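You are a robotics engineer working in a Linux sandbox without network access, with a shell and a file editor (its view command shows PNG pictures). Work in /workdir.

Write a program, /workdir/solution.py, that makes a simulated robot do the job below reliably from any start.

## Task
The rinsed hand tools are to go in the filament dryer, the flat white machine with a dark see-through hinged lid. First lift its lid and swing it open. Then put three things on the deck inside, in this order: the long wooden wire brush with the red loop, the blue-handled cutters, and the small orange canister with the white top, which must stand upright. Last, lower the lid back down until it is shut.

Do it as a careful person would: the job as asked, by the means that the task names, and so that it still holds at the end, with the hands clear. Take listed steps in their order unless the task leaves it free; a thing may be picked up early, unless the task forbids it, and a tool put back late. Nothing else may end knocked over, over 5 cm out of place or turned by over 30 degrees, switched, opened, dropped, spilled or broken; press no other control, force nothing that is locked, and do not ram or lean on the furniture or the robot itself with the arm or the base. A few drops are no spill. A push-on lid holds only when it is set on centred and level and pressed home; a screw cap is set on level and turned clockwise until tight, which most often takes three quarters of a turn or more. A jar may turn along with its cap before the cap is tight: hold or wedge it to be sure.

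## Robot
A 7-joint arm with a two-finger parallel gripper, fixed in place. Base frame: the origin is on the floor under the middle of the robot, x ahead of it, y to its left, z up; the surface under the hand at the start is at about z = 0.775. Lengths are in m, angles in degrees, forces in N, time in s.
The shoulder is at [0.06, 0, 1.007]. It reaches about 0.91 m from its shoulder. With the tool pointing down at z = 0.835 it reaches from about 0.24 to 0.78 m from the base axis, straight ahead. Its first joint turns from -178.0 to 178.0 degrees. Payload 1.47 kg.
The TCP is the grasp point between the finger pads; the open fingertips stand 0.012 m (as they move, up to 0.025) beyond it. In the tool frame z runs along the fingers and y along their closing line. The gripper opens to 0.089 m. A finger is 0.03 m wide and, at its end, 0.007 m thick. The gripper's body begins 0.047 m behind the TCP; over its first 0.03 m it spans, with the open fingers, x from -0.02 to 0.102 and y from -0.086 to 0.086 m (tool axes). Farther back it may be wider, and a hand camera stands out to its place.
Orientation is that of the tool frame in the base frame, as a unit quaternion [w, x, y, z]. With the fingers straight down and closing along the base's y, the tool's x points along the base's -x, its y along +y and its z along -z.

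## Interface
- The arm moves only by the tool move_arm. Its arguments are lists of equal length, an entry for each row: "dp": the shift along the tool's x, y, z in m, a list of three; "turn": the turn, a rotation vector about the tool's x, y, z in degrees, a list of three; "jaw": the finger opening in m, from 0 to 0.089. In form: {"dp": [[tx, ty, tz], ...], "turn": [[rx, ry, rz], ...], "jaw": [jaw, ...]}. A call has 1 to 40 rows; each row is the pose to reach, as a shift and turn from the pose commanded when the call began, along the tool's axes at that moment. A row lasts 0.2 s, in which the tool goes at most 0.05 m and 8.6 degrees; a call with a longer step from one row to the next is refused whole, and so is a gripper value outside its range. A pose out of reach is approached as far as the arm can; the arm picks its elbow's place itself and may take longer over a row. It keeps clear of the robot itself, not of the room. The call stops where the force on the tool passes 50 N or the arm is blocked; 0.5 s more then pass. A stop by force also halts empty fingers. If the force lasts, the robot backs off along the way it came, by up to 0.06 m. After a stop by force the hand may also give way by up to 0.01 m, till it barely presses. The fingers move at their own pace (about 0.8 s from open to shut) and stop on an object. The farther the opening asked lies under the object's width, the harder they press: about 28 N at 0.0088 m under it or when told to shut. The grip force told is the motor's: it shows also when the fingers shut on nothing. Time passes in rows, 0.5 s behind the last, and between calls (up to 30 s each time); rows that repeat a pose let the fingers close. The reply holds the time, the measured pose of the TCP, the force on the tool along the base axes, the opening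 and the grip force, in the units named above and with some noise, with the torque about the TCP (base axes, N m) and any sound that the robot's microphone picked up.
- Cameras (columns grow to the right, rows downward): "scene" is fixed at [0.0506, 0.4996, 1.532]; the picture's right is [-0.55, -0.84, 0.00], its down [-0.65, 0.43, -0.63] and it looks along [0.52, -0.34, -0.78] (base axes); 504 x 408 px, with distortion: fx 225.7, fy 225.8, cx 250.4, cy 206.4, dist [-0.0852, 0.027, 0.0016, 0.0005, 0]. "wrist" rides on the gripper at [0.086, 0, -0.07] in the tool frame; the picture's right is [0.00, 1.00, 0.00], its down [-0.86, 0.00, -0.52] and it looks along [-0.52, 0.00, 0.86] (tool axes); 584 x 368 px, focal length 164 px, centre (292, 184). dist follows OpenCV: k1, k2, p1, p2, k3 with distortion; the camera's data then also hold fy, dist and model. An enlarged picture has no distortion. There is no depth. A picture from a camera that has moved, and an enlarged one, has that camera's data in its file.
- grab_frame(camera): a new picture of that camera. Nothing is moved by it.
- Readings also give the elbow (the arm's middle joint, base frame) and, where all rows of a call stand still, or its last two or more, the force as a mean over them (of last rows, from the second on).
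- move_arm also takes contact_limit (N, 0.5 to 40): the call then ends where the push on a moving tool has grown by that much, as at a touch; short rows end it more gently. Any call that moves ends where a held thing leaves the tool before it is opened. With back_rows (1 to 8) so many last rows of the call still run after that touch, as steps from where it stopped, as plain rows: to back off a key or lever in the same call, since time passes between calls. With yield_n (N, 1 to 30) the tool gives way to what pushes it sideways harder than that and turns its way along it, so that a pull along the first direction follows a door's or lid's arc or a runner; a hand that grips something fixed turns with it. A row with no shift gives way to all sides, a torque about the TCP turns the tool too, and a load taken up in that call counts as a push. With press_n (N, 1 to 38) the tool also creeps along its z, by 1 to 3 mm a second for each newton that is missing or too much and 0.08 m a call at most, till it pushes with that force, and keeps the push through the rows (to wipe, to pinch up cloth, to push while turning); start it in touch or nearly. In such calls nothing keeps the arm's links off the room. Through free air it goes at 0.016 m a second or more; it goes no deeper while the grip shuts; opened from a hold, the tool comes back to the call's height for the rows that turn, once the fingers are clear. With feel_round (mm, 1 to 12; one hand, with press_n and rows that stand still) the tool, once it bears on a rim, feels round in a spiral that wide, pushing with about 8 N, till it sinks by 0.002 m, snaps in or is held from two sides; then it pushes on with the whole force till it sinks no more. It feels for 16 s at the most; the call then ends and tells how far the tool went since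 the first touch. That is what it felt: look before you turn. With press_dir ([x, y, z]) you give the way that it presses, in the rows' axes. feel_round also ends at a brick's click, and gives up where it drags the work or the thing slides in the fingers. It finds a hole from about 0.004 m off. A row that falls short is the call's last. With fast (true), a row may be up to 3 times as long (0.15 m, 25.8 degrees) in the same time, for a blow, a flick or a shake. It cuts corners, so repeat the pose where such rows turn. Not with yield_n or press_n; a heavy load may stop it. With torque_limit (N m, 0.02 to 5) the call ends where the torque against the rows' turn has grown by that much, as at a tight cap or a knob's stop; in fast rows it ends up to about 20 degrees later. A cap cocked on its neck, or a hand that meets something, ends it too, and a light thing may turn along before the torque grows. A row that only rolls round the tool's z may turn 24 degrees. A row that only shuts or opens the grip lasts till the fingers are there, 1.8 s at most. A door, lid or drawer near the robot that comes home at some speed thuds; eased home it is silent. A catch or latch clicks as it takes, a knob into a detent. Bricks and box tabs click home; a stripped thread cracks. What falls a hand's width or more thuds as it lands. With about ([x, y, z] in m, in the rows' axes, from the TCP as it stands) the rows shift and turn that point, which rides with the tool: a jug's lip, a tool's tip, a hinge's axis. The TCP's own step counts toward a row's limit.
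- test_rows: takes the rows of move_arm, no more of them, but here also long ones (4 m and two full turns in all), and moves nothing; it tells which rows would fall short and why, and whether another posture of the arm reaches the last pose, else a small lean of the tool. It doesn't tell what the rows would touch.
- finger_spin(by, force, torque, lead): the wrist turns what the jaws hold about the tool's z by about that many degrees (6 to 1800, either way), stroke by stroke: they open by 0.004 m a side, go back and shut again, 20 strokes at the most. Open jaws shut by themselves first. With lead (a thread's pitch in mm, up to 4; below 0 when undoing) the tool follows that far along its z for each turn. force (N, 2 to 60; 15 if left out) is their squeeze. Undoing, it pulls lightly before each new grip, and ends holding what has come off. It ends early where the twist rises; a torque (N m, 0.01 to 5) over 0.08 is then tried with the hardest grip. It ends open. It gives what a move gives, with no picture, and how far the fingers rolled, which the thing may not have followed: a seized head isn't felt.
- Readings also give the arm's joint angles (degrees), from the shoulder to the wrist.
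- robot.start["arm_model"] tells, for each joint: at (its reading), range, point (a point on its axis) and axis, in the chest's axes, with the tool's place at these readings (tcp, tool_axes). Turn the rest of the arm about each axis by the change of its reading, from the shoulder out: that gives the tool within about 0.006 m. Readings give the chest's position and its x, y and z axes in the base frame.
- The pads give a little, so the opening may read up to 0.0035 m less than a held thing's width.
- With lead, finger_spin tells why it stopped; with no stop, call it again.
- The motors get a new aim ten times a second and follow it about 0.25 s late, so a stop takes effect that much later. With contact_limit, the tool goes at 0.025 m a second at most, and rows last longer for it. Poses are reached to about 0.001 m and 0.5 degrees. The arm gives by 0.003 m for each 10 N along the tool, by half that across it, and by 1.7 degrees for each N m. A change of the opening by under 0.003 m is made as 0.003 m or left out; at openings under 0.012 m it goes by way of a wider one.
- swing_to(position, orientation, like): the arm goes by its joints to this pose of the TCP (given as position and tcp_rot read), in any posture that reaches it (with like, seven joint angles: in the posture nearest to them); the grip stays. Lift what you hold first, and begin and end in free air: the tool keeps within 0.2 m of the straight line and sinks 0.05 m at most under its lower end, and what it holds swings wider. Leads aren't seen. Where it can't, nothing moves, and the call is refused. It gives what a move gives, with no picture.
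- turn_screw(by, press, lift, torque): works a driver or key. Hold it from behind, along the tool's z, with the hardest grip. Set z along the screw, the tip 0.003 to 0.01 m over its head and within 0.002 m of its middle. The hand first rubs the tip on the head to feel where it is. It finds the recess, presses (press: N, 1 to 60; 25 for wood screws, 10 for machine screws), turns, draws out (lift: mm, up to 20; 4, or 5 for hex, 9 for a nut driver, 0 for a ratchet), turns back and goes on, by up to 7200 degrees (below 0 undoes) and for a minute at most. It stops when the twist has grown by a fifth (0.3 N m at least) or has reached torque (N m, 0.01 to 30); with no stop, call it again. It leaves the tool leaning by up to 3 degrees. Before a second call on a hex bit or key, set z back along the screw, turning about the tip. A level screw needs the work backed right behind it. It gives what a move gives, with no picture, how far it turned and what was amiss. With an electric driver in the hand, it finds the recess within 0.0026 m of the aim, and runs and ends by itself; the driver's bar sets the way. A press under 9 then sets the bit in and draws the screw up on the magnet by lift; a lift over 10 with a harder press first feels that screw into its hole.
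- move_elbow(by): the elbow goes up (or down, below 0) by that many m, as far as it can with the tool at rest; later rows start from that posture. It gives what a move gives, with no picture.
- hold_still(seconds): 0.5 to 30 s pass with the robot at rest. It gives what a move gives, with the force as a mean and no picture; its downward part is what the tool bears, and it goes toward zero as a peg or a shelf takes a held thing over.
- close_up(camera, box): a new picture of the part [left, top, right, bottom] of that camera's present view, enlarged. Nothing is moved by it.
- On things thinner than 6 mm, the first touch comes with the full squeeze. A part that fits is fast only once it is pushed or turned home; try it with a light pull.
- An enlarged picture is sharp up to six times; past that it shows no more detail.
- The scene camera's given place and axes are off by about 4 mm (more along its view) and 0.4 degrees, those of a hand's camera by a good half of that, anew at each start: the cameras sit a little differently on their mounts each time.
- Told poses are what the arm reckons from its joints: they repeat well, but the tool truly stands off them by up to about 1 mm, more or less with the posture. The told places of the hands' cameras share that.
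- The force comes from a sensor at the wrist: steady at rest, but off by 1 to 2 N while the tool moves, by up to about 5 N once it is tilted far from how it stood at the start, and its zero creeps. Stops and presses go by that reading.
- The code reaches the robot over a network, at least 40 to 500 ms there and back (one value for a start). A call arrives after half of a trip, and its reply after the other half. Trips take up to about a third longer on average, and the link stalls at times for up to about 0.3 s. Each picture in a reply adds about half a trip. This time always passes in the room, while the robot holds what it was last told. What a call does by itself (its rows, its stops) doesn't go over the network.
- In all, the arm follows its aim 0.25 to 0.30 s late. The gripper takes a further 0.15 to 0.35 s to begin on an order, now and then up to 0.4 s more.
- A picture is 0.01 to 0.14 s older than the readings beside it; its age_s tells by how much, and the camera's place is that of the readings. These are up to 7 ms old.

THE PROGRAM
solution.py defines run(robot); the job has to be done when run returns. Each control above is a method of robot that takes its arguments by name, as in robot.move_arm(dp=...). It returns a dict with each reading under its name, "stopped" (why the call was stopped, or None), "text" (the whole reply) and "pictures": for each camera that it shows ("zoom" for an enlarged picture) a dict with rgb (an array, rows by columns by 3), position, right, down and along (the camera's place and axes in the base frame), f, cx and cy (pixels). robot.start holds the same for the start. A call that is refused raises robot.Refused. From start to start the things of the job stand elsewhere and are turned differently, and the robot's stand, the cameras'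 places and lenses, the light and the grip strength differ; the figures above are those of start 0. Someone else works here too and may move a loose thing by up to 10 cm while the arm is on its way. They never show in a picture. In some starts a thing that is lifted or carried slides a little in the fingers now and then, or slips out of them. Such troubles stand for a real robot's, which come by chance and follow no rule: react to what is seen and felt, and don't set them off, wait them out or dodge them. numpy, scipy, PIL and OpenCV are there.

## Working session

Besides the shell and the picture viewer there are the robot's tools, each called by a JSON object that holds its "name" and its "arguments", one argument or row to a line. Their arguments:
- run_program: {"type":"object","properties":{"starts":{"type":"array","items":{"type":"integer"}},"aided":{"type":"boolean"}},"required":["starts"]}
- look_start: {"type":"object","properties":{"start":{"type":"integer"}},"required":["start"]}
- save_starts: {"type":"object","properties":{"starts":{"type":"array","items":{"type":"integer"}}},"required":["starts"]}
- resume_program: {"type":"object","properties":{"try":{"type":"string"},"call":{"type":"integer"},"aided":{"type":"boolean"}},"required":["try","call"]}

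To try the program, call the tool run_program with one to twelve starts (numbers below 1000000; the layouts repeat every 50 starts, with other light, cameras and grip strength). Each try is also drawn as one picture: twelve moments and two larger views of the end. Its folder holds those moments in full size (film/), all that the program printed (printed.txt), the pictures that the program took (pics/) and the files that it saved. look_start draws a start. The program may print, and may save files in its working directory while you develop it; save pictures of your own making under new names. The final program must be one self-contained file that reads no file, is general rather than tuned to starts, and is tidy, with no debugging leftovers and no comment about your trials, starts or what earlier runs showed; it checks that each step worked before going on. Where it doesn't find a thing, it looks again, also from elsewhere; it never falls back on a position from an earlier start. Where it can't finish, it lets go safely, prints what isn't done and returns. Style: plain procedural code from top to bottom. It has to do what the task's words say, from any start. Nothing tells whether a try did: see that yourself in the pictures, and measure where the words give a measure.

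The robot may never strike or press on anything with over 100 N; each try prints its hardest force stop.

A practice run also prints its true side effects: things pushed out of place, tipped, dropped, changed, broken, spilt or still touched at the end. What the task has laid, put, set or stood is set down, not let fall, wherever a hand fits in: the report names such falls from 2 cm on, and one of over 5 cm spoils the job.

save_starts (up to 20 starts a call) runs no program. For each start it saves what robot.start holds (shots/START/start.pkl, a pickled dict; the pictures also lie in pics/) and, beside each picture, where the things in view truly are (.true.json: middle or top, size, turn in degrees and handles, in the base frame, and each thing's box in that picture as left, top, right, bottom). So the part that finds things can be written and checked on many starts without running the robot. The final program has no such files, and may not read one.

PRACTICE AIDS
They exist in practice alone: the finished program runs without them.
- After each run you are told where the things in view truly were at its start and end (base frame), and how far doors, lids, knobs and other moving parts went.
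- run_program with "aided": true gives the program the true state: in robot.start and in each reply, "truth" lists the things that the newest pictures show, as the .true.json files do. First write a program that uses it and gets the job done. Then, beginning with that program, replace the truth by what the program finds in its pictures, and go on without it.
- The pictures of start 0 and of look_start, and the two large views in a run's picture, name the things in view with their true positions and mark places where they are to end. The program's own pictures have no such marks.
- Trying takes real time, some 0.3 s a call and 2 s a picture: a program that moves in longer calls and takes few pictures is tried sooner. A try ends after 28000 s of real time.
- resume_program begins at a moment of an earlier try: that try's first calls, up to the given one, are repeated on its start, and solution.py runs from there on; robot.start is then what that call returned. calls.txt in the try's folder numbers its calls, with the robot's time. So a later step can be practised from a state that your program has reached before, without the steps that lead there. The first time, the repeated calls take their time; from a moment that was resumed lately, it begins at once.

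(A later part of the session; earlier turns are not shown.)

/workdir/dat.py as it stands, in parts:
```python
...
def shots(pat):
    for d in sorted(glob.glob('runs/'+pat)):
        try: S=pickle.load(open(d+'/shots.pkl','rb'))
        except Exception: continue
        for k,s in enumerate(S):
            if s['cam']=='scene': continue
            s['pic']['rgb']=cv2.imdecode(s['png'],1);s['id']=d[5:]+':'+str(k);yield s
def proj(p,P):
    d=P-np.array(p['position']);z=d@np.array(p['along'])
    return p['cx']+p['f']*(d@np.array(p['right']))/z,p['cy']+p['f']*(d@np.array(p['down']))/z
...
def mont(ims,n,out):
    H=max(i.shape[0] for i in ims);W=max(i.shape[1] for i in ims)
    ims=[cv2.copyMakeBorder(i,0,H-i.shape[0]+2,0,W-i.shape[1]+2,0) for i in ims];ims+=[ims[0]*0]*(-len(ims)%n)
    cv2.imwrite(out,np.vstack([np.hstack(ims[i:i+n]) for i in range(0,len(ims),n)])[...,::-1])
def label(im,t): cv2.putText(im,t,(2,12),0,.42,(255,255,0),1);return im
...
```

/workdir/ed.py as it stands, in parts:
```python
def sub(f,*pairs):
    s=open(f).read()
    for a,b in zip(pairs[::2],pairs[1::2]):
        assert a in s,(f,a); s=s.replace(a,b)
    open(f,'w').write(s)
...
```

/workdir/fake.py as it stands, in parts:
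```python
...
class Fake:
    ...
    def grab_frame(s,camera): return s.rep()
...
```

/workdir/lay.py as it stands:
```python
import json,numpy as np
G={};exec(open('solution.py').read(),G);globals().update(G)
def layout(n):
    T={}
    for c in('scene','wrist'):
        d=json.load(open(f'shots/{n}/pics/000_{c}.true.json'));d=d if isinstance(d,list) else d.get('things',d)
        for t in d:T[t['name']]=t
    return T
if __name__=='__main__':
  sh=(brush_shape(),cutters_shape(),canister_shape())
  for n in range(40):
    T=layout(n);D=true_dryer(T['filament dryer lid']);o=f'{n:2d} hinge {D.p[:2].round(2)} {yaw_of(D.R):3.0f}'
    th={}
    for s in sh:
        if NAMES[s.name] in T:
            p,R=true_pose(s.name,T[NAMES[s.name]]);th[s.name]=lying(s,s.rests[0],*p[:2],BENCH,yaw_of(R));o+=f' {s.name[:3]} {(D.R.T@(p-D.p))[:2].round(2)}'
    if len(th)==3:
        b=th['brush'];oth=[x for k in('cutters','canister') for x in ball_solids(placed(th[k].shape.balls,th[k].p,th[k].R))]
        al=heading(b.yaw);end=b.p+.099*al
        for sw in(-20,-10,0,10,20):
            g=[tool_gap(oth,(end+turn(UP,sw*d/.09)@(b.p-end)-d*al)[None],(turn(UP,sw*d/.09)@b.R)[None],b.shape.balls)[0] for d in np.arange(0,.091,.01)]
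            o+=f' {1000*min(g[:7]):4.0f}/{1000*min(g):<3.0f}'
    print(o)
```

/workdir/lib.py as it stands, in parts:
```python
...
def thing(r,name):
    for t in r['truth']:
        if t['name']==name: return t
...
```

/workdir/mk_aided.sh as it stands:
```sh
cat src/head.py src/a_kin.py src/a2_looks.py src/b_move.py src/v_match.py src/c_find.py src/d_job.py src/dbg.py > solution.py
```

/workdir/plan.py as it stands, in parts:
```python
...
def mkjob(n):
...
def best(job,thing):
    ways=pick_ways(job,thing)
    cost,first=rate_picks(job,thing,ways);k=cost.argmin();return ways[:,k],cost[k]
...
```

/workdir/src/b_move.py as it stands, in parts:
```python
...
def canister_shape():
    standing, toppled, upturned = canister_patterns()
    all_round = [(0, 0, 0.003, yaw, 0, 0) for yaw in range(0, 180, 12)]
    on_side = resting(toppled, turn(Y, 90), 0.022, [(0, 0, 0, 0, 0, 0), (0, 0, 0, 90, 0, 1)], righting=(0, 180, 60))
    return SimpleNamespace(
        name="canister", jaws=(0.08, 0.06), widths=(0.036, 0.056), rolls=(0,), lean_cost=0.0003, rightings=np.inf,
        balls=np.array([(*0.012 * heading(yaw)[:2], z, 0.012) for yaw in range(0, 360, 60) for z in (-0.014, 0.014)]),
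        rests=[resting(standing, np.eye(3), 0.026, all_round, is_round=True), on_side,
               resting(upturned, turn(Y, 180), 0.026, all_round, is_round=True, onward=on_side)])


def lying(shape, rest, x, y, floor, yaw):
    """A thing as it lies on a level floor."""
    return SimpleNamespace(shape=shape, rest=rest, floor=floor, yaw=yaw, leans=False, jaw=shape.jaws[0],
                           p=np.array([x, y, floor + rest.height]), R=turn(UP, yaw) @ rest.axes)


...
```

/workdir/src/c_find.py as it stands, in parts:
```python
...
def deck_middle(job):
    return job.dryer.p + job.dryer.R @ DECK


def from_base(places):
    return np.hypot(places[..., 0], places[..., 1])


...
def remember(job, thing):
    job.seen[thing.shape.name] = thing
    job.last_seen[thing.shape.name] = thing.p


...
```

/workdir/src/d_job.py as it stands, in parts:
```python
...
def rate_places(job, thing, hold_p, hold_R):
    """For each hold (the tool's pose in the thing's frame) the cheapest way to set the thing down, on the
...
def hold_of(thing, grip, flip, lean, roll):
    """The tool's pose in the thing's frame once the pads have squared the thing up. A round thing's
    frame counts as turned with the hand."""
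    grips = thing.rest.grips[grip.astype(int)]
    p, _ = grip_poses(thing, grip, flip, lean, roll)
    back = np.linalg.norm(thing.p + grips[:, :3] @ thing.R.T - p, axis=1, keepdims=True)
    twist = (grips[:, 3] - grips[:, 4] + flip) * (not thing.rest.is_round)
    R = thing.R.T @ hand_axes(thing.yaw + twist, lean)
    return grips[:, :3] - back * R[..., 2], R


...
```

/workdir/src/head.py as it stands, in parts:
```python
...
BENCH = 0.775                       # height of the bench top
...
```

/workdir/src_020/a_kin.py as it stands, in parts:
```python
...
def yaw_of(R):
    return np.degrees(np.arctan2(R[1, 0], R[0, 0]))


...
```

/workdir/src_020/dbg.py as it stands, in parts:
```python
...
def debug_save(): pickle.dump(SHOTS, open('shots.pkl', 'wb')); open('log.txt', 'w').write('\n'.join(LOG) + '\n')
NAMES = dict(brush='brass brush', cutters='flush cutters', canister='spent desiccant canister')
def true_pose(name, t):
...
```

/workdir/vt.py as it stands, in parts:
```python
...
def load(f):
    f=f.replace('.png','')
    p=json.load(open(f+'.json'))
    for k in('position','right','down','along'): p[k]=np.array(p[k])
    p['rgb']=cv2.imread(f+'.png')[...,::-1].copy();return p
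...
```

```bash
cd /workdir && sh lg.sh 025; for s in 130 103; do echo; echo ==== $s; awk '/^stunt 1/{f=1} f' runs/025_start$s/log.txt | grep -E "^shot|canister|^pick|lowered|stunt|^place|failed|no way|not carr|gripped|down" | cut -c1-200 | head -50; done
```

```text
== runs/025_start103 Not done (the canister could not be brought to the deck): ca
| H | bru 2,0,20,-10,0,-30,-40 c6.3 w14 drawn STOP FAILED#39 z0.815 left | bru 2,0,20,-10,0,-30,-40 c6.1 w14 drawn STOP FAILED#53 z0.8151 left | bru 0,0,30,-5,0,0,-20 c0.8 w16 low3 off1 wall28 | cut 0,0,10,0,0,0,-20 c3.0 w12 low4 off2 wall17 | can 2,0,60,0,0,0,-20 c7.1 w43 NOTCARRIED#117 z0.8847 left | can 2,0,60,0,0,0,-20 c7.0 w44 NOTCARRIED#142 z0.8498 left | can 0,0,-10,0,0,0,0 c5.6 w42 FAILED#154 z0.8867 left | can 0,0,-10,0,0,0,0 c5.6 w41 low0 stunt 1 no way to pick inf no way to pick inf no way to pick inf drag 45 [0.0116 0.0435 0.    ] 432.5 #211 touched [0.0006 0.     0.0213 435.5 #212 dragged | p [0.3734, 0.5257,  no way to pick inf no way to pick inf no way to pick inf drag 46 [0.0318 0.0318 0.    ] 470.9 #225 touched [-0.0001  0.0001  0.0 473.9 #226 dragged | p [0.3846, 0.5305,  | can 0,180,-30,0,0,0,-80 c7.9 w44 low3 stunt 2 no way to pick inf no way to pick inf no way to pick inf no way to pick inf no way to pick inf no way to pick inf no way to pick inf
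== runs/025_start111 Not done (the canister could not be brought to the deck): ca
| H | bru 2,0,20,-5,0,0,-60 c4.5 w26 drawn14 low7 | bru 0,0,20,-5,0,0,-60 c1.0 w16 low0 off0 wall30 | cut 3,180,0,0,0,0,0 c1.6 w12 low-2 off1 wall20 | can 0,0,60,0,0,0,-20 c7.0 w44 low6 stunt 1 | can 13,180,0,0,0,0,0 c5.0 no way to pick inf (can 0.62 tilt88 ERR 11mm -20deg) no way to pick inf drag 46 [0.045 0.    0.   ] 340.3 #186 touched [0.     0.0005 0.0211 343.2 #187 dragged | p [0.2518, 0.5336,  | can 0,180,-30,0,0,0,25 c7.3 w44 low2 stunt 2 no way to pick inf no way to pick inf no way to pick inf no way to pick inf no way to pick inf no way to pick inf no way to pick inf no way to pick inf no way to pick inf no way to pick inf no way to pick inf no way to pick inf no way to pick inf no way to pick inf no way to pick inf
== runs/025_start125 Done: the three things are in the dryer and its lid is shut.
| H | bru 2,0,10,0,12,15,0 c4.4 w27 drawn27 low0 | bru 0,0,30,0,0,0,0 c0.5 w16 low0 off1 wall31 | cut 0,0,10,0,0,0,0 c1.3 w12 low-1 off7 wall25 | can 11,180,60,0,0,0,0 c6.8 w44 low6 stunt 1 | can 0,180,-30,0,0,0,-20 c6.2 w44 low-1 stunt 2 | can 9,180,-30,0,0,0,0 c7.0 | can 8,180,-30,0,0,0,0 c7.0 w44 low0 | can 0,0,-30,0,0,0,0 c1.3 (can 0.56 tilt88 ERR 32mm 0deg) | can 0,180,30,0,0,0,0 c1.5 w44 low0 off2 wall24 | H lid1.0 lid-1.2
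== runs/025_start130 Not done (the canister could not be found): canister not lai
| H | cut 0,0,10,0,0,0,-40 c5.9 w12 low1 | bru 2,0,30,-10,0,0,-60 c5.0 w14 drawn14 low0 | bru 0,0,30,-10,0,0,-60 c1.4 w16 low0 off2 wall31 | cut 3,180,30,0,0,0,-80 c2.3 w11 low0 off4 wall26 | can 3,180,60,0,0,0,-20 c7.1 w43 low6 stunt 1

==== 130
stunt 1
shot 19 overview #149
   canister none | true [ 0.1428  0.2789 -0.03  ] tilt 88
shot 20 overview #151
   canister none | true [ 0.1428  0.2789 -0.03  ] tilt 88
shot 21 overview #153
   canister none | true [ 0.1428  0.2789 -0.03  ] tilt 88
shot 22 overview #155
   canister none | true [ 0.1428  0.2789 -0.03  ] tilt 88
shot 23 overview #158
   canister none | true [ 0.1428  0.2789 -0.03  ] tilt 88
shot 24 overview #161
   canister none | true [ 0.1428  0.2789 -0.03  ] tilt 88
shot 25 overview #163
   canister none | true [ 0.1428  0.2789 -0.03  ] tilt 88
shot 26 overview #166
   canister none | true [ 0.1428  0.2789 -0.03  ] tilt 88

==== 103
stunt 1
shot 28 overview #193
   canister 0.66 rest 1 at [ 0.1583  0.2765 -0.03  ] yaw 119 | true [ 0.157   0.2783 -0.03  ] tilt 88 ERR 2mm 119deg
shot 29 overview #195
   canister none | true [ 0.157   0.2783 -0.03  ] tilt 88
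shot 30 overview #198
   canister 0.74 rest 1 at [ 0.1582  0.2758 -0.03  ] yaw 118 | true [ 0.157   0.2783 -0.03  ] tilt 88 ERR 3mm 118deg
no way to pick inf
shot 31 overview #200
   canister 0.73 rest 1 at [ 0.159   0.2763 -0.03  ] yaw 120 | true [ 0.157   0.2783 -0.03  ] tilt 88 ERR 3mm 120deg
no way to pick inf
shot 32 overview #202
   canister 0.65 rest 1 at [ 0.1584  0.2762 -0.03  ] yaw 120 | true [ 0.157   0.2783 -0.03  ] tilt 88 ERR 3mm 120deg
shot 33 overview #204
   canister none | true [ 0.157   0.2783 -0.03  ] tilt 88
shot 34 overview #206
   canister 0.71 rest 1 at [ 0.1591  0.2759 -0.03  ] yaw 119 | true [ 0.157   0.2783 -0.03  ] tilt 88 ERR 3mm 119deg
no way to pick inf
shot 35 overview #208
   canister 0.70 rest 1 at [ 0.1586  0.2764 -0.03  ] yaw 120 | true [ 0.157   0.2783 -0.03  ] tilt 88 ERR 3mm 120deg
shot 36 overview #216
   canister 0.74 rest 1 at [ 0.163   0.2955 -0.03  ] yaw 120 | true [ 0.1625  0.2967 -0.03  ] tilt 88 ERR 1mm 120deg
no way to pick inf
shot 37 overview #218
   canister 0.76 rest 1 at [ 0.1645  0.295  -0.03  ] yaw 120 | true [ 0.1625  0.2967 -0.03  ] tilt 88 ERR 3mm 120deg
no way to pick inf
shot 38 overview #220
   canister 0.74 rest 1 at [ 0.164   0.2943 -0.03  ] yaw 121 | true [ 0.1625  0.2967 -0.03  ] tilt 88 ERR 3mm 121deg
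no way to pick inf
shot 39 overview #222
   canister 0.73 rest 1 at [ 0.1641  0.2941 -0.03  ] yaw 120 | true [ 0.1625  0.2967 -0.03  ] tilt 88 ERR 3mm 120deg
shot 40 overview #230
   canister 0.87 rest 1 at [ 0.184   0.2971 -0.03  ] yaw 123 | true [ 0.1823  0.2996 -0.03  ] tilt 88 ERR 3mm 123deg
pick canister [  0. 180. -30.   0.   0.   0. -80.] [105.6943  58.2813 -80.     100.5162  87.4163  88.222   64.6131] 0.08 7.907741807182325
shot 41 approach #236
   canister 0.75 rest 1 at [ 0.1832  0.2974 -0.03  ] yaw 124 | true [ 0.1823  0.2996 -0.03  ] tilt 88 ERR 2mm 124deg
 496.3 #239 down [0. 0. 0.] | p [0.3665, 0.5105, 0.8031] F [-0.2, 0.1, 0.2] w 0.08 q [102, 59, -69, 102, 90, 80, 60] lid 88.0 [0.442, 0.174, 0.832] 
 498.7 #240 gripped | p [0.3664, 0.5105, 0.8034] F [-0.1, 0.1, 0.4] w 0.0444 q [102, 59, -69, 102, 90, 80, 60] lid 88.0 [0.442, 0.174, 0.832] 
place 5.838038335680193 [ 96.0612  64.3169 -40.      63.5056 -11.6546  97.9975 125.1733] [ 0.0052  0.2548 -0.029 ]
shot 42 glance_at_deck #250
 516.6 #251 lowered 0.0033 | p [0.3572, 0.4551, 0.808] F [0.1, -0.5, 0.1] w 0.0444 q [95, 67, -38, 63, -11, 96, 127] lid 88.0 [0.442, 0.174, 0.832] stopped in row 15: the force on the tool changed by 
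stunt 2
shot 43 overview #257
   canister none | true [ 0.1345  0.2541 -0.025 ] tilt 178
shot 44 overview #259
   canister 0.69 rest 2 at [ 0.137   0.2533 -0.026 ] yaw 0 | true [ 0.1345  0.2541 -0.025 ] tilt 178 ERR 3mm 0deg
shot 45 overview #261
   canister none | true [ 0.1345  0.2541 -0.025 ] tilt 178
shot 46 overview #263
   canister 0.77 rest 2 at [ 0.1362  0.2556 -0.026 ] yaw 0 | true [ 0.1345  0.2541 -0.025 ] tilt 178 ERR 2mm 0deg
```

```bash
cd /workdir && cat dat.py refind.py rb.py; awk '/^stunt 2/{f=1} f' runs/025_start111/log.txt | grep -E "canister|^pick|no way" | cut -c1-200 | head -12
```

```text
"""access to saved shots"""
import pickle,glob,cv2,numpy as np
from scipy.spatial.transform import Rotation
def shots(pat):
    for d in sorted(glob.glob('runs/'+pat)):
        try: S=pickle.load(open(d+'/shots.pkl','rb'))
        except Exception: continue
        for k,s in enumerate(S):
            if s['cam']=='scene': continue
            s['pic']['rgb']=cv2.imdecode(s['png'],1);s['id']=d[5:]+':'+str(k);yield s
def proj(p,P):
    d=P-np.array(p['position']);z=d@np.array(p['along'])
    return p['cx']+p['f']*(d@np.array(p['right']))/z,p['cy']+p['f']*(d@np.array(p['down']))/z
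def ortho(pic,p,R,xr,yr,z,res=.0005):
    x,y=np.meshgrid(np.arange(*xr,res),np.arange(yr[1],yr[0],-res));P=p+np.stack([x,y,0*x+z],-1)@R.T
    u,v=proj(pic,P);return cv2.remap(pic['rgb'],u.astype('f')-.5,v.astype('f')-.5,cv2.INTER_CUBIC)
def ticks(im,xr,yr,res,step=.02):
    im=im.copy()
    for x in np.arange(np.ceil(xr[0]/step),xr[1]/step)*step:
        for y in np.arange(np.ceil(yr[0]/step),yr[1]/step)*step:
            cv2.circle(im,(round((x-xr[0])/res),round((yr[1]-y)/res)),2 if abs(x)+abs(y)<1e-6 else 1,(0,255,0),-1)
    return im
def mont(ims,n,out):
    H=max(i.shape[0] for i in ims);W=max(i.shape[1] for i in ims)
    ims=[cv2.copyMakeBorder(i,0,H-i.shape[0]+2,0,W-i.shape[1]+2,0) for i in ims];ims+=[ims[0]*0]*(-len(ims)%n)
    cv2.imwrite(out,np.vstack([np.hstack(ims[i:i+n]) for i in range(0,len(ims),n)])[...,::-1])
def label(im,t): cv2.putText(im,t,(2,12),0,.42,(255,255,0),1);return im
def view_of(G,s):
    """G: globals of the solution"""
    from types import SimpleNamespace
    p=s['pic'];A=np.array([p['right'],p['down'],p['along']]).T;M=np.array([[0,1,0],[-.857,0,-.515],[-.515,0,.857]]).T;R=Rotation.from_matrix(A@M.T);x,y,z,w=R.as_quat()
    job=SimpleNamespace(camera_offset=np.zeros(3),reply={'position':np.array(p['position'])-R.as_matrix()@G['CAMERA'],'tcp_rot':[w,x,y,z],'gripper_width':s['jaw']})
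    return G['take_in'](job,p)
def paint(v):
    C=dict(red=(255,0,0),orange=(255,140,0),wood=(90,70,30),yellow=(255,255,0),green=(0,255,0),blue=(0,80,255),white=(150,150,150),pale=(90,90,100),dark=(0,0,70))
    return np.clip(sum(v.maps[k][...,None]*np.array(c) for k,c in C.items()),0,255).astype('uint8')
"""offline: find in saved shots; args run name k k k ..."""
from dat import *
import lay,sys,time
from lay import *
G=lay.G
def jobof(s):
    job=SimpleNamespace(dryer=SimpleNamespace(p=s['dryer'][0],R=s['dryer'][1]),bottles=[],seen={},slipped={'brush','cutters','canister'});D=job.dryer
    job.spools=[cylinder(*(D.p+D.R@(u,v,0))[:2],BENCH,.1,.068) for u,v in((.44,.565),(.24,.565),(.455,.762),(.25,.767),(.04,.553))]
    return job
SH={s.name:s for s in (brush_shape(),cutters_shape(),canister_shape())}
def go(s,name):
    job=jobof(s);v=view_of(G,s);TRUE.clear();TRUE.update(s['all']);LOG.clear();t=s['all'][NAMES[name]];got=[]
    G['max']=lambda *a,**k:(got.extend(a[0]) or max(got,**k)) if 'default' in k else max(*a,**k)
    t0=time.time();find(job,v,SH[name],np.array(t['centre']),.13,least=0);t0=time.time()-t0
    o={}
    for g in got:
        k=str([r is g.rest for r in g.shape.rests].index(True))+'L'*int(g.leans);o[k]=max(o.get(k,0),g.score)
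    print(s['id'][9:],LOG[-1].strip()[len(name):],'||',' '.join(f'{k}:{x:.2f}' for k,x in sorted(o.items())),f'{t0:.1f}s',flush=True)
if __name__=='__main__':
    for a in sys.argv[1:]:
        run,name,ks=a.split(':');S=list(shots(run))
        for k in ks.split(','):go(S[int(k)],name)
from refind import *
name=sys.argv[1];lo,hi=map(float,sys.argv[2:4]);cnt={}
for s in shots(sys.argv[4] if len(sys.argv)>4 else '*'):
    t=s['truth'] and [x for x in s['truth'] if x['name']==NAMES[name]]
    if not t or not s['dryer'] or s['tag'] not in('overview','pick_up','approach','look_at_deck','x') or not lo<=t[0]['tilt']<=hi or np.linalg.norm(np.array(t[0]['centre'])-s['pic']['position'])>.47: continue
    key=s['id'].split(':')[0],s['tag'],round(t[0]['tilt']/4);cnt[key]=cnt.get(key,0)+1
    if cnt[key]<=int(sys.argv[5] if len(sys.argv)>5 else 3): print(s['tag'][:4],end=' ');go(s,name)
   canister 0.65 rest 2 at [ 0.1509  0.371  -0.026 ] yaw 0 | true [ 0.1516  0.3727 -0.026 ] tilt 180 ERR 2mm 0deg
   canister 0.63 rest 2 at [ 0.1537  0.3688 -0.026 ] yaw 0 | true [ 0.1516  0.3727 -0.026 ] tilt 180 ERR 4mm 0deg
   canister none | true [ 0.1516  0.3727 -0.026 ] tilt 180
   canister 0.62 rest 2 at [ 0.1526  0.3732 -0.026 ] yaw 0 | true [ 0.1516  0.3727 -0.026 ] tilt 180 ERR 1mm 0deg
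   canister none | true [ 0.1516  0.3727 -0.026 ] tilt 180
   canister none | true [ 0.1516  0.3727 -0.026 ] tilt 180
   canister none | true [ 0.1516  0.3727 -0.026 ] tilt 180
   canister none | true [ 0.1516  0.3727 -0.026 ] tilt 180
no way to pick inf
   canister 0.63 rest 2 at [ 0.1487  0.3742 -0.026 ] yaw 0 | true [ 0.1516  0.3727 -0.026 ] tilt 180 ERR 3mm 0deg
   canister 0.62 rest 2 at [ 0.1523  0.3706 -0.026 ] yaw 0 | true [ 0.1516  0.3727 -0.026 ] tilt 180 ERR 2mm 0deg
   canister none | true [ 0.1516  0.3727 -0.026 ] tilt 180
```

```bash
cd /workdir && cat > can_m.py <<'E'
from dat import *
import sys
ims=[];cnt={}
lo,hi=float(sys.argv[1]),float(sys.argv[2])
for s in shots(sys.argv[3]):
    t=s['truth'] and [x for x in s['truth'] if x['name']=='spent desiccant canister']
    if not t or not lo<=t[0]['tilt']<=hi: continue
    c=np.array(t[0]['centre']);d=np.linalg.norm(c-s['pic']['position'])
    if d>.47: continue
    key=s['id'].split(':')[0],s['tag'],tuple((c/.02).round());cnt[key]=cnt.get(key,0)+1
    if cnt[key]>int(sys.argv[4]): continue
    u,v=proj(s['pic'],c);r=.055*s['pic']['f']/((c-s['pic']['position'])@np.array(s['pic']['along']))
    k=2*r/170;M=np.array([[k,0,u-r-.5],[0,k,v-r-.5]])
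    ims.append(label(cv2.warpAffine(s['pic']['rgb'],M,(170,170),flags=cv2.INTER_CUBIC|cv2.WARP_INVERSE_MAP),s['id'].replace('_start',' ')+' '+s['tag'][:2]))
print(len(ims));mont(ims[:56],8,'v/can.png')
E
python3 can_m.py 60 120 '*' 2
```

```text
Traceback (most recent call last):
  File "/workdir/can_m.py", line 5, in <module>
    for s in shots(sys.argv[3]):
             ~~~~~^^^^^^^^^^^^^
  File "/workdir/dat.py", line 9, in shots
    if s['cam']=='scene': continue
       ~^^^^^^^
TypeError: tuple indices must be integers or slices, not str
```

View /workdir/v/can.png

```text
The path /workdir/v/can.png does not exist. Please provide a valid path.
```

```bash
cd /workdir && sed -i "s/        if s\['cam'\]=='scene': continue/        if not isinstance(s,dict) or s['cam']=='scene': continue/" dat.py && python3 can_m.py 60 120 '0[12]*' 2
```

```text
54
```

View /workdir/v/can.png

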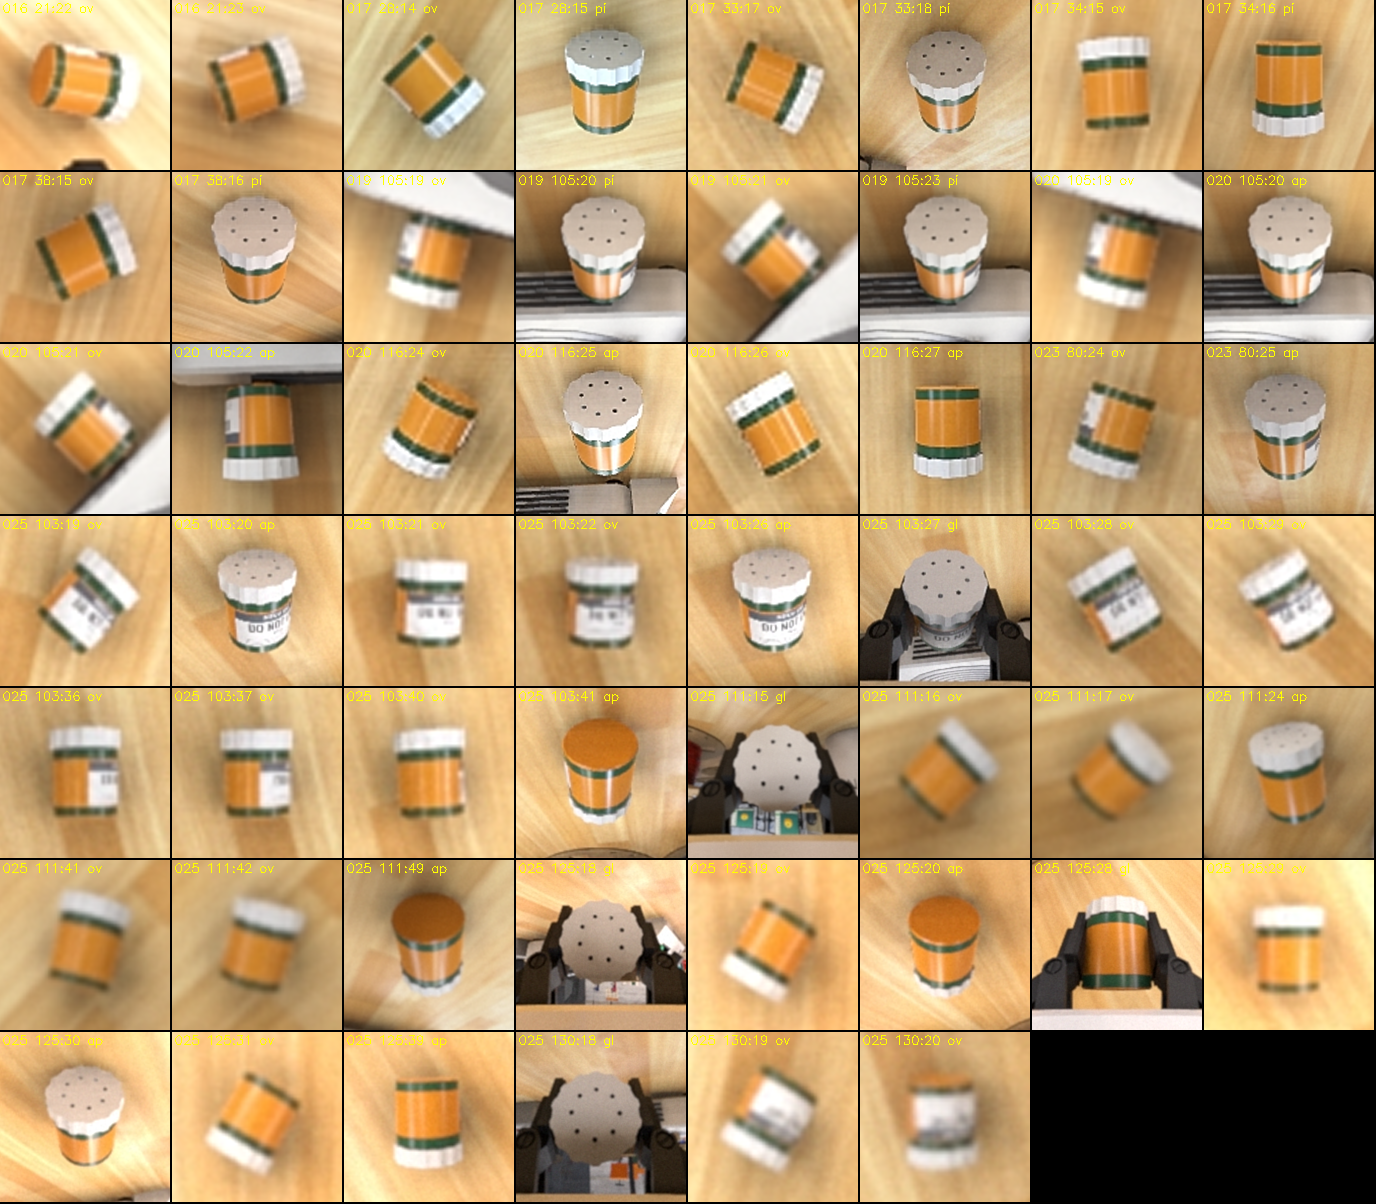

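```bash
cd /workdir && cat lay.py plan.py p3.py | head -120; cp solution.py /tmp/keep.py; cat > solution.py <<'E'
import pickle
def run(robot):
    r = robot.grab_frame(camera='wrist')
    out = [r['pictures']['wrist']]
    for b in ([146, 92, 438, 276], [192, 84, 392, 284]):
        z = robot.close_up(camera='wrist', box=b)
        print(z.keys(), {k: (v.shape if k == 'rgb' else v) for k, v in z['pictures']['zoom'].items()})
        out.append(z['pictures']['zoom'])
    print({k: (v.shape if k == 'rgb' else v) for k, v in out[0].items()})
    pickle.dump(out, open('z.pkl', 'wb'))
E
```

```text
import json,numpy as np
G={};exec(open('solution.py').read(),G);globals().update(G)
def layout(n):
    T={}
    for c in('scene','wrist'):
        d=json.load(open(f'shots/{n}/pics/000_{c}.true.json'));d=d if isinstance(d,list) else d.get('things',d)
        for t in d:T[t['name']]=t
    return T
if __name__=='__main__':
  sh=(brush_shape(),cutters_shape(),canister_shape())
  for n in range(40):
    T=layout(n);D=true_dryer(T['filament dryer lid']);o=f'{n:2d} hinge {D.p[:2].round(2)} {yaw_of(D.R):3.0f}'
    th={}
    for s in sh:
        if NAMES[s.name] in T:
            p,R=true_pose(s.name,T[NAMES[s.name]]);th[s.name]=lying(s,s.rests[0],*p[:2],BENCH,yaw_of(R));o+=f' {s.name[:3]} {(D.R.T@(p-D.p))[:2].round(2)}'
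    if len(th)==3:
        b=th['brush'];oth=[x for k in('cutters','canister') for x in ball_solids(placed(th[k].shape.balls,th[k].p,th[k].R))]
        al=heading(b.yaw);end=b.p+.099*al
        for sw in(-20,-10,0,10,20):
            g=[tool_gap(oth,(end+turn(UP,sw*d/.09)@(b.p-end)-d*al)[None],(turn(UP,sw*d/.09)@b.R)[None],b.shape.balls)[0] for d in np.arange(0,.091,.01)]
            o+=f' {1000*min(g[:7]):4.0f}/{1000*min(g):<3.0f}'
    print(o)
"""offline: plan of the draw for each saved layout"""
from lay import *
import pickle,sys,time
def mkjob(n):
    st=pickle.load(open(f'shots/{n}/start.pkl','rb'));T=layout(n)
    job=begin(SimpleNamespace(start=st));job.dryer=D=true_dryer(T['filament dryer lid']);job.lid=88.;job.sunk=2
    job.spools=[cylinder(*(D.p+D.R@(u,v,0))[:2],BENCH,.1,.068) for u,v in((.447,.563),(.2465,.563),(.455,.762),(.25,.767),(.042,.553),(.351,-.264),(.065,-.294))]
    job.bottles=[cylinder(*(D.p+D.R@(.008,.402,0))[:2],BENCH,.04,.162)]
    for s in job.shapes:
        p,R=true_pose(s.name,T[NAMES[s.name]]);remember(job,lying(s,s.rests[0],*p[:2],BENCH,yaw_of(R)))
    L=(job.bench_map-D.p)@D.R;job.bare=(L[:,0]>-.03)&(L[:,0]<.55)&(L[:,1]>.15)&(L[:,1]<.46);job.home=np.mean([t.p for t in job.seen.values()],0)
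    return job
def best(job,thing):
    ways=pick_ways(job,thing)
    cost,first=rate_picks(job,thing,ways);k=cost.argmin();return ways[:,k],cost[k]
if __name__=='__main__':
  for n in map(int,sys.argv[1:]):
    job=mkjob(n);b=job.seen['brush'];t=time.time();w,c=best(job,b);t=time.time()-t;L=draw_length(job,b);al=heading(b.yaw);end=b.p+.099*al
    p=end+turn(UP,w[5])@(b.p-end)-L*al;b2=lying(b.shape,b.rest,*p[:2],BENCH,b.yaw+w[5]);remember(job,b2);w2,c2=best(job,b2)
    print(n,f'{t:.0f}s L{L:.3f}',w.astype(int),f'{c:.1f} then L{draw_length(job,b2):.3f}',w2.astype(int),f'{c2:.1f}',flush=True)
from plan import *
for n in map(int,sys.argv[1:]):
    job=mkjob(n);b=job.seen['brush'];D=job.dryer;o=f'{n:2d} '+' '.join(str((D.R.T@(job.seen[k].p-D.p))[:2].round(2)) for k in('cutters','canister'));t=time.time()
    while (x:=in_the_way(job,b)):
        w,c=best(job,x);pl,=rate_places(job,x,*hold_of(x,*w[:4,None]))
        Rt=pl.R@hold_of(x,*w[:4,None])[1][0].T
        y=lying(x.shape,x.rest,*pl.spot[:2],BENCH,yaw_of(Rt));remember(job,y)
        o+=f' | {x.shape.name} {w.astype(int)} c{c:.1f} -> {(D.R.T@(y.p-D.p))[:2].round(2)}'
    w,c=best(job,b);print(o,'| brush',w.astype(int),f'{c:.1f} {time.time()-t:.0f}s',flush=True)
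```

{"name": "resume_program", "arguments": {
  "try": "025_start130",
  "call": 149
}}

```text
start 130: the program ran to its end; ended at 277 s after 3 calls; force stops 0; side effects: spent desiccant tipped; picture: runs/026_start130/film.png
truly, at the start (base frame, m): filament dryer lid middle [0.339, -0.466, 0.888], turned to -0.0 degrees (shut 0.0, open 100.0); brass brush middle [0.825, -0.268, 0.788], turned -45.0 degrees; flush cutters middle [0.708, -0.409, 0.78], turned -88.0 degrees; spent desiccant canister middle [0.562, -0.303, 0.801], turned 81.0 degrees
truly, at the end (base frame, m): filament dryer lid middle [0.208, -0.334, 0.972], turned to 87.4 degrees (shut 0.0, open 100.0); brass brush middle [0.341, -0.468, 0.84], turned 91.0 degrees; filament dryer deck top [0.337, -0.464, 0.829], turned 45.0 degrees; flush cutters middle [0.352, -0.429, 0.834], turned -119.0 degrees; spent desiccant canister middle [0.542, -0.274, 0.797], turned -61.0 degrees; isopropyl bottle cap middle [0.534, -0.092, 0.928], turned 46.0 degrees; isopropyl bottle middle [0.534, -0.092, 0.854], turned 46.0 degrees; flush cutters handle middle [0.362, -0.376, 0.835], turned to -0.0 degrees (shut 0.0, open 19.0); filament dryer plug middle [0.283, -0.269, 0.83], turned -51.0 degrees; filament dryer start button middle [0.515, -0.503, 0.819], slid to -0.0 (shut 0.0, open 0.004); filament dryer middle [0.351, -0.477, 0.81], turned 45.0 degrees; grey filament spool middle [0.662, -0.006, 0.808], turned -55.0 degrees; red filament spool middle [0.813, -0.139, 0.808], turned -57.0 degrees; filament dryer heat dial middle [0.423, -0.601, 0.823], turned to 0.0 degrees (shut 0.0, open 120.0); filament dryer cord middle [0.179, -0.372, 0.792]
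truly, parts that move: filament dryer lid turns from 0 (shut) to 100 (open) degrees: -0 at the start, -0 to 89.1 on the way, 87.4 at the end; winder take up turntable turns from 0 (shut) to 360 (open) degrees: -0 at the start, -0 to -0 on the way, -0 at the end; spool winder crank turns from 0 (shut) to 360 (open) degrees: -0 at the start, -0 to -0 on the way, -0 at the end; flush cutters handle turns from 0 (shut) to 19 (open) degrees: -0 at the start, -0 to -0 on the way, -0 at the end; filament dryer start button slides from 0 (shut) to 4 (open) mm: -0 at the start, -0 to -0 on the way, -0 at the end; filament dryer heat dial turns from 0 (shut) to 120 (open) degrees: 0 at the start, 0 to 0 on the way, 0 at the end
dict_keys(['stopped', 'text', '2.00 times; it has an f, cx and cy of its own', 'pictures']) {'position': array([ 0.4419, -0.2859,  1.1558]), 'right': array([-0.5001,  0.8659, -0.0009]), 'down': array([0.8328, 0.4813, 0.2736]), 'along': array([ 0.2373,  0.136 , -0.9618]), 'f': 327.9, 'cx': 292.0, 'cy': 184.0, 'age_s': 0.097, 'rgb': (368, 584, 3)}
dict_keys(['stopped', 'text', '1.84 times; it has an f, cx and cy of its own', 'pictures']) {'position': array([ 0.4418, -0.286 ,  1.1558]), 'right': array([-0.5003,  0.8658, -0.0009]), 'down': array([0.8327, 0.4815, 0.2733]), 'along': array([ 0.237 ,  0.136 , -0.9619]), 'f': 301.7, 'cx': 292.0, 'cy': 184.0, 'age_s': 0.073, 'rgb': (368, 584, 3)}
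{'position': array([ 0.4418, -0.2858,  1.1558]), 'right': array([-0.4985,  0.8668, -0.0014]), 'down': array([0.8334, 0.4798, 0.2743]), 'along': array([ 0.2384,  0.1356, -0.9616]), 'f': 164.0, 'cx': 292.0, 'cy': 184.0, 'age_s': 0.097, 'rgb': (368, 584, 3)}
```

```bash
cd /workdir && cp /tmp/keep.py solution.py && python3 - <<'E'
from dat import *
o=pickle.load(open('runs/026_start130/z.pkl','rb'))
mont([p['rgb'] for p in o[:2]],2,'v/z.png')
E
```

```text
(no output)
```

View /workdir/v/z.png

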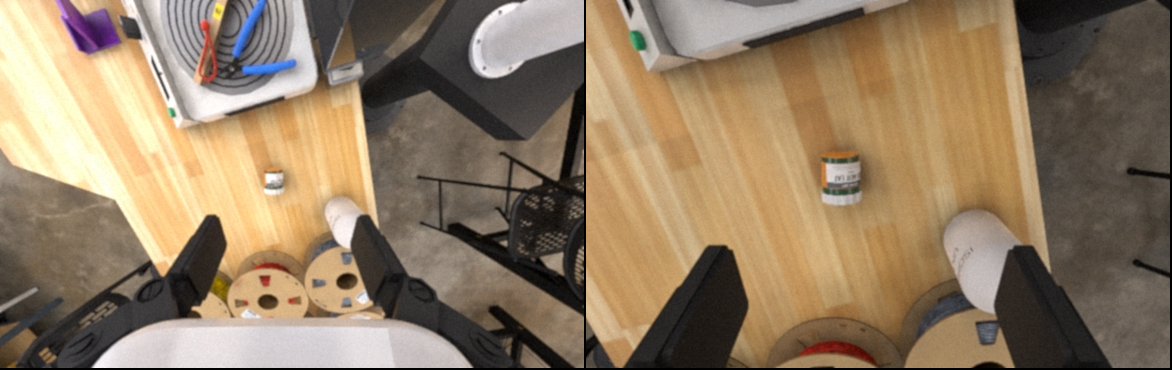

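```bash
cd /workdir && sh mk_aided.sh && cat > p4.py <<'E'
from plan import *
def setup(n,u,v,rest,yaw):
    job=mkjob(n);D=job.dryer;b,c,k=job.shapes;d=deck_middle(job)
    remember(job,lying(b,b.rests[0],*d[:2],d[2],yaw_of(D.R)+45));remember(job,lying(c,c.rests[0],*(d+D.R@(.05,-.05,0))[:2],d[2],yaw_of(D.R)+45));job.laid=2;job.sunk=8
    t=lying(k,k.rests[rest],*(D.p+D.R@(u,v,0))[:2],BENCH,yaw);remember(job,t);return job,t
if __name__=='__main__':
  for n,u,v,r,yaw in((11,.1516,.3727,2,0),(3,.1345,.2541,2,0),(30,.19,.296,2,0),(3,.157,.278,1,119)):
    job,t=setup(n,u,v,r,yaw);w,c=best(job,t);print(n,w,c)
    for lean in(-30,-20,-10,0,10):
        pl,=rate_places(job,t,*hold_of(t,*np.c_[[0,0,lean,0]]));print('  ',lean,round(pl.cost,1),(job.dryer.R.T@(pl.spot-job.dryer.p)).round(2))
E
python3 p4.py
```

```text
11 [  0.   0. -30.   0.   0.   0. -80.] inf
   -30 inf [ 0.17  0.39 -0.03]
   -20 inf [ 0.17  0.39 -0.03]
   -10 inf [ 0.17  0.39 -0.03]
   0 inf [ 0.17  0.39 -0.03]
   10 inf [ 0.17  0.39 -0.03]
3 [  0.   0. -30.   0.   0.   0. -80.] inf
   -30 inf [ 0.14  0.3  -0.03]
   -20 inf [ 0.14  0.3  -0.03]
   -10 inf [ 0.14  0.3  -0.03]
   0 inf [ 0.14  0.3  -0.03]
   10 inf [ 0.14  0.3  -0.03]
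30 [  4.   0. -30.   0.   0.   0.   0.] 9.001298607407332
   -30 8.3 [ 0.05  0.24 -0.03]
   -20 inf [ 0.14  0.28 -0.03]
   -10 inf [ 0.14  0.28 -0.03]
   0 inf [ 0.14  0.28 -0.03]
   10 inf [ 0.14  0.28 -0.03]
3 [  0.   0. -30.   0.   0.   0.   0.] 1.0614485678560674
   -30 0.5 [0.09 0.04 0.03]
   -20 0.8 [0.14 0.07 0.03]
   -10 0.9 [0.14 0.07 0.03]
   0 3.7 [0.14 0.07 0.03]
   10 5.6 [ 0.18  0.38 -0.03]
```

```bash
cd /workdir && python3 - <<'E'
from ed import *
sub('src/d_job.py',
'''A round thing's
    frame counts as turned with the hand."""''','''A round thing's
    frame counts as turned with the hand, such that tipping the thing over keeps the hand above it."""''',
'''    twist = (grips[:, 3] - grips[:, 4] + flip) * (not thing.rest.is_round)
''','''    twist = 180.0 * (lean > 15) if thing.rest.is_round else grips[:, 3] - grips[:, 4] + flip
''')
sub('src/b_move.py',', (0, 0, 0, 90, 0, 1)], righting=(0, 180, 60))',', (0, 0, 0, 90, 0, 1)])')
E
sh mk_aided.sh; cat > p5.py <<'E'
from p4 import *
rng=np.random.default_rng(int(sys.argv[1]))
for i in range(22):
    n=int(rng.integers(40));u,v=rng.uniform(.05,.35),rng.uniform(.15,.38);r=1+i%2;yaw=rng.uniform(0,360)*(r==1)
    job,t=setup(n,u,v,r,yaw);t0=time.time()
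    for t.jaw in t.shape.jaws:
        w,c=best(job,t)
        if np.isfinite(c):break
    print(n,f'{u:.2f} {v:.2f} r{r} y{yaw:.0f} reach {from_base(t.p):.2f}',w.astype(int),f'{c:.1f} {time.time()-t0:.0f}s',flush=True)
E
python3 p5.py 1 > /tmp/a & python3 p5.py 2 > /tmp/b; wait; cat /tmp/a /tmp/b
```

```text
18 0.34 0.18 r1 y342 reach 0.72 [  0   0 -10   0   0   0 -80] 3.2 1s
20 0.14 0.25 r2 y0 reach 0.49 [  2   0 -30   0   0   0   0] 5.9 1s
10 0.21 0.16 r1 y271 reach 0.51 [ 0  0 20  0  0  0  0] 5.3 1s
16 0.21 0.23 r2 y0 reach 0.55 [  3   0 -30   0   0   0   0] 5.8 1s
4 0.19 0.18 r1 y145 reach 0.52 [  0 180  50   0   0   0   0] 2.4 1s
12 0.11 0.21 r2 y0 reach 0.51 [  2   0 -30   0   0   0   0] 5.9 1s
2 0.20 0.38 r1 y346 reach 0.65 [  0   0 -30   0   0   0 -40] 1.2 2s
11 0.27 0.27 r2 y0 reach 0.67 [ 14   0 -30   0   0   0   0] 6.1 1s
29 0.34 0.27 r1 y42 reach 0.74 [  0   0   0   0   0   0 -80] 5.1 1s
6 0.24 0.33 r2 y0 reach 0.65 [ 13 180 -30   0   0   0 -40] 6.1 1s
30 0.06 0.27 r1 y165 reach 0.53 [  0   0 -30   0   0   0  25] 1.5 2s
36 0.07 0.30 r2 y0 reach 0.53 [  4   0 -30   0   0   0   0] 6.1 1s
8 0.13 0.34 r1 y183 reach 0.57 [  0 180   0   0   0   0   0] 5.1 1s
23 0.20 0.32 r2 y0 reach 0.57 [  4   0 -30   0   0   0   0] 5.8 1s
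21 0.25 0.33 r1 y69 reach 0.65 [  0   0 -10   0   0   0 -20] 1.5 2s
32 0.29 0.19 r2 y0 reach 0.68 [ 13   0 -30   0   0   0 -20] 6.1 1s
8 0.31 0.35 r1 y170 reach 0.74 [  0 180  30   0   0   0 -40] 2.2 1s
34 0.13 0.15 r2 y0 reach 0.52 [ 11   0 -30   0   0   0 -40] 6.3 1s
10 0.30 0.21 r1 y77 reach 0.59 [  0   0 -30   0   0   0   0] 1.0 2s
28 0.24 0.34 r2 y0 reach 0.56 [  6 180 -30   0   0   0   0] 5.8 1s
35 0.19 0.36 r1 y152 reach 0.64 [  0   0 -10   0   0   0   0] 1.5 2s
6 0.23 0.16 r2 y0 reach 0.61 [ 11   0 -30   0   0   0 -20] 6.1 1s
33 0.14 0.34 r1 y33 reach 0.43 [  0   0 -30   0   0   0   0] 1.0 2s
10 0.23 0.32 r2 y0 reach 0.52 [  7 180 -30   0   0   0   0] 5.9 1s
35 0.13 0.30 r1 y202 reach 0.56 [  0   0 -10   0   0   0   0] 3.1 2s
2 0.10 0.25 r2 y0 reach 0.50 [  1 180 -30   0   0   0   0] 6.7 1s
37 0.24 0.37 r1 y246 reach 0.54 [  0   0 -30   0   0   0   0] 1.0 2s
16 0.17 0.19 r2 y0 reach 0.50 [  3   0 -30   0   0   0   0] 5.9 1s
23 0.32 0.33 r1 y115 reach 0.68 [  0 180  30   0   0   0   0] 1.4 2s
20 0.33 0.26 r2 y0 reach 0.67 [  9   0 -30   0   0   0   0] 5.9 1s
28 0.08 0.20 r1 y318 reach 0.50 [  0 180  30   0   0   0 -80] 2.8 2s
4 0.25 0.35 r2 y0 reach 0.61 [  4   0 -30   0   0   0   0] 5.8 1s
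18 0.20 0.29 r1 y310 reach 0.60 [  0   0 -10   0   0   0 -20] 1.5 2s
16 0.18 0.36 r2 y0 reach 0.56 [  0   0 -30   0   0   0   0] 5.8 1s
3 0.20 0.31 r1 y122 reach 0.64 [  0   0 -10   0   0   0   0] 1.3 2s
33 0.21 0.20 r2 y0 reach 0.49 [  6   0 -30   0   0   0   0] 5.9 1s
20 0.26 0.25 r1 y323 reach 0.61 [  0   0 -30   0   0   0 -20] 1.2 2s
1 0.30 0.24 r2 y0 reach 0.70 [  1   0  60   0   0   0 -20] 6.7 1s
31 0.28 0.24 r1 y71 reach 0.72 [  0   0   0   0   0   0 -20] 4.2 2s
23 0.10 0.19 r2 y0 reach 0.44 [  3   0 -30   0   0   0   0] 5.9 1s
6 0.06 0.34 r1 y36 reach 0.48 [  0   0 -30   0   0   0   0] 2.8 1s
4 0.19 0.26 r2 y0 reach 0.52 [  2   0 -30   0   0   0   0] 5.9 1s
25 0.33 0.32 r1 y207 reach 0.62 [  0   0 -30   0   0   0   0] 1.0 3s
20 0.24 0.27 r2 y0 reach 0.58 [  5   0 -30   0   0   0   0] 5.8 1s
```

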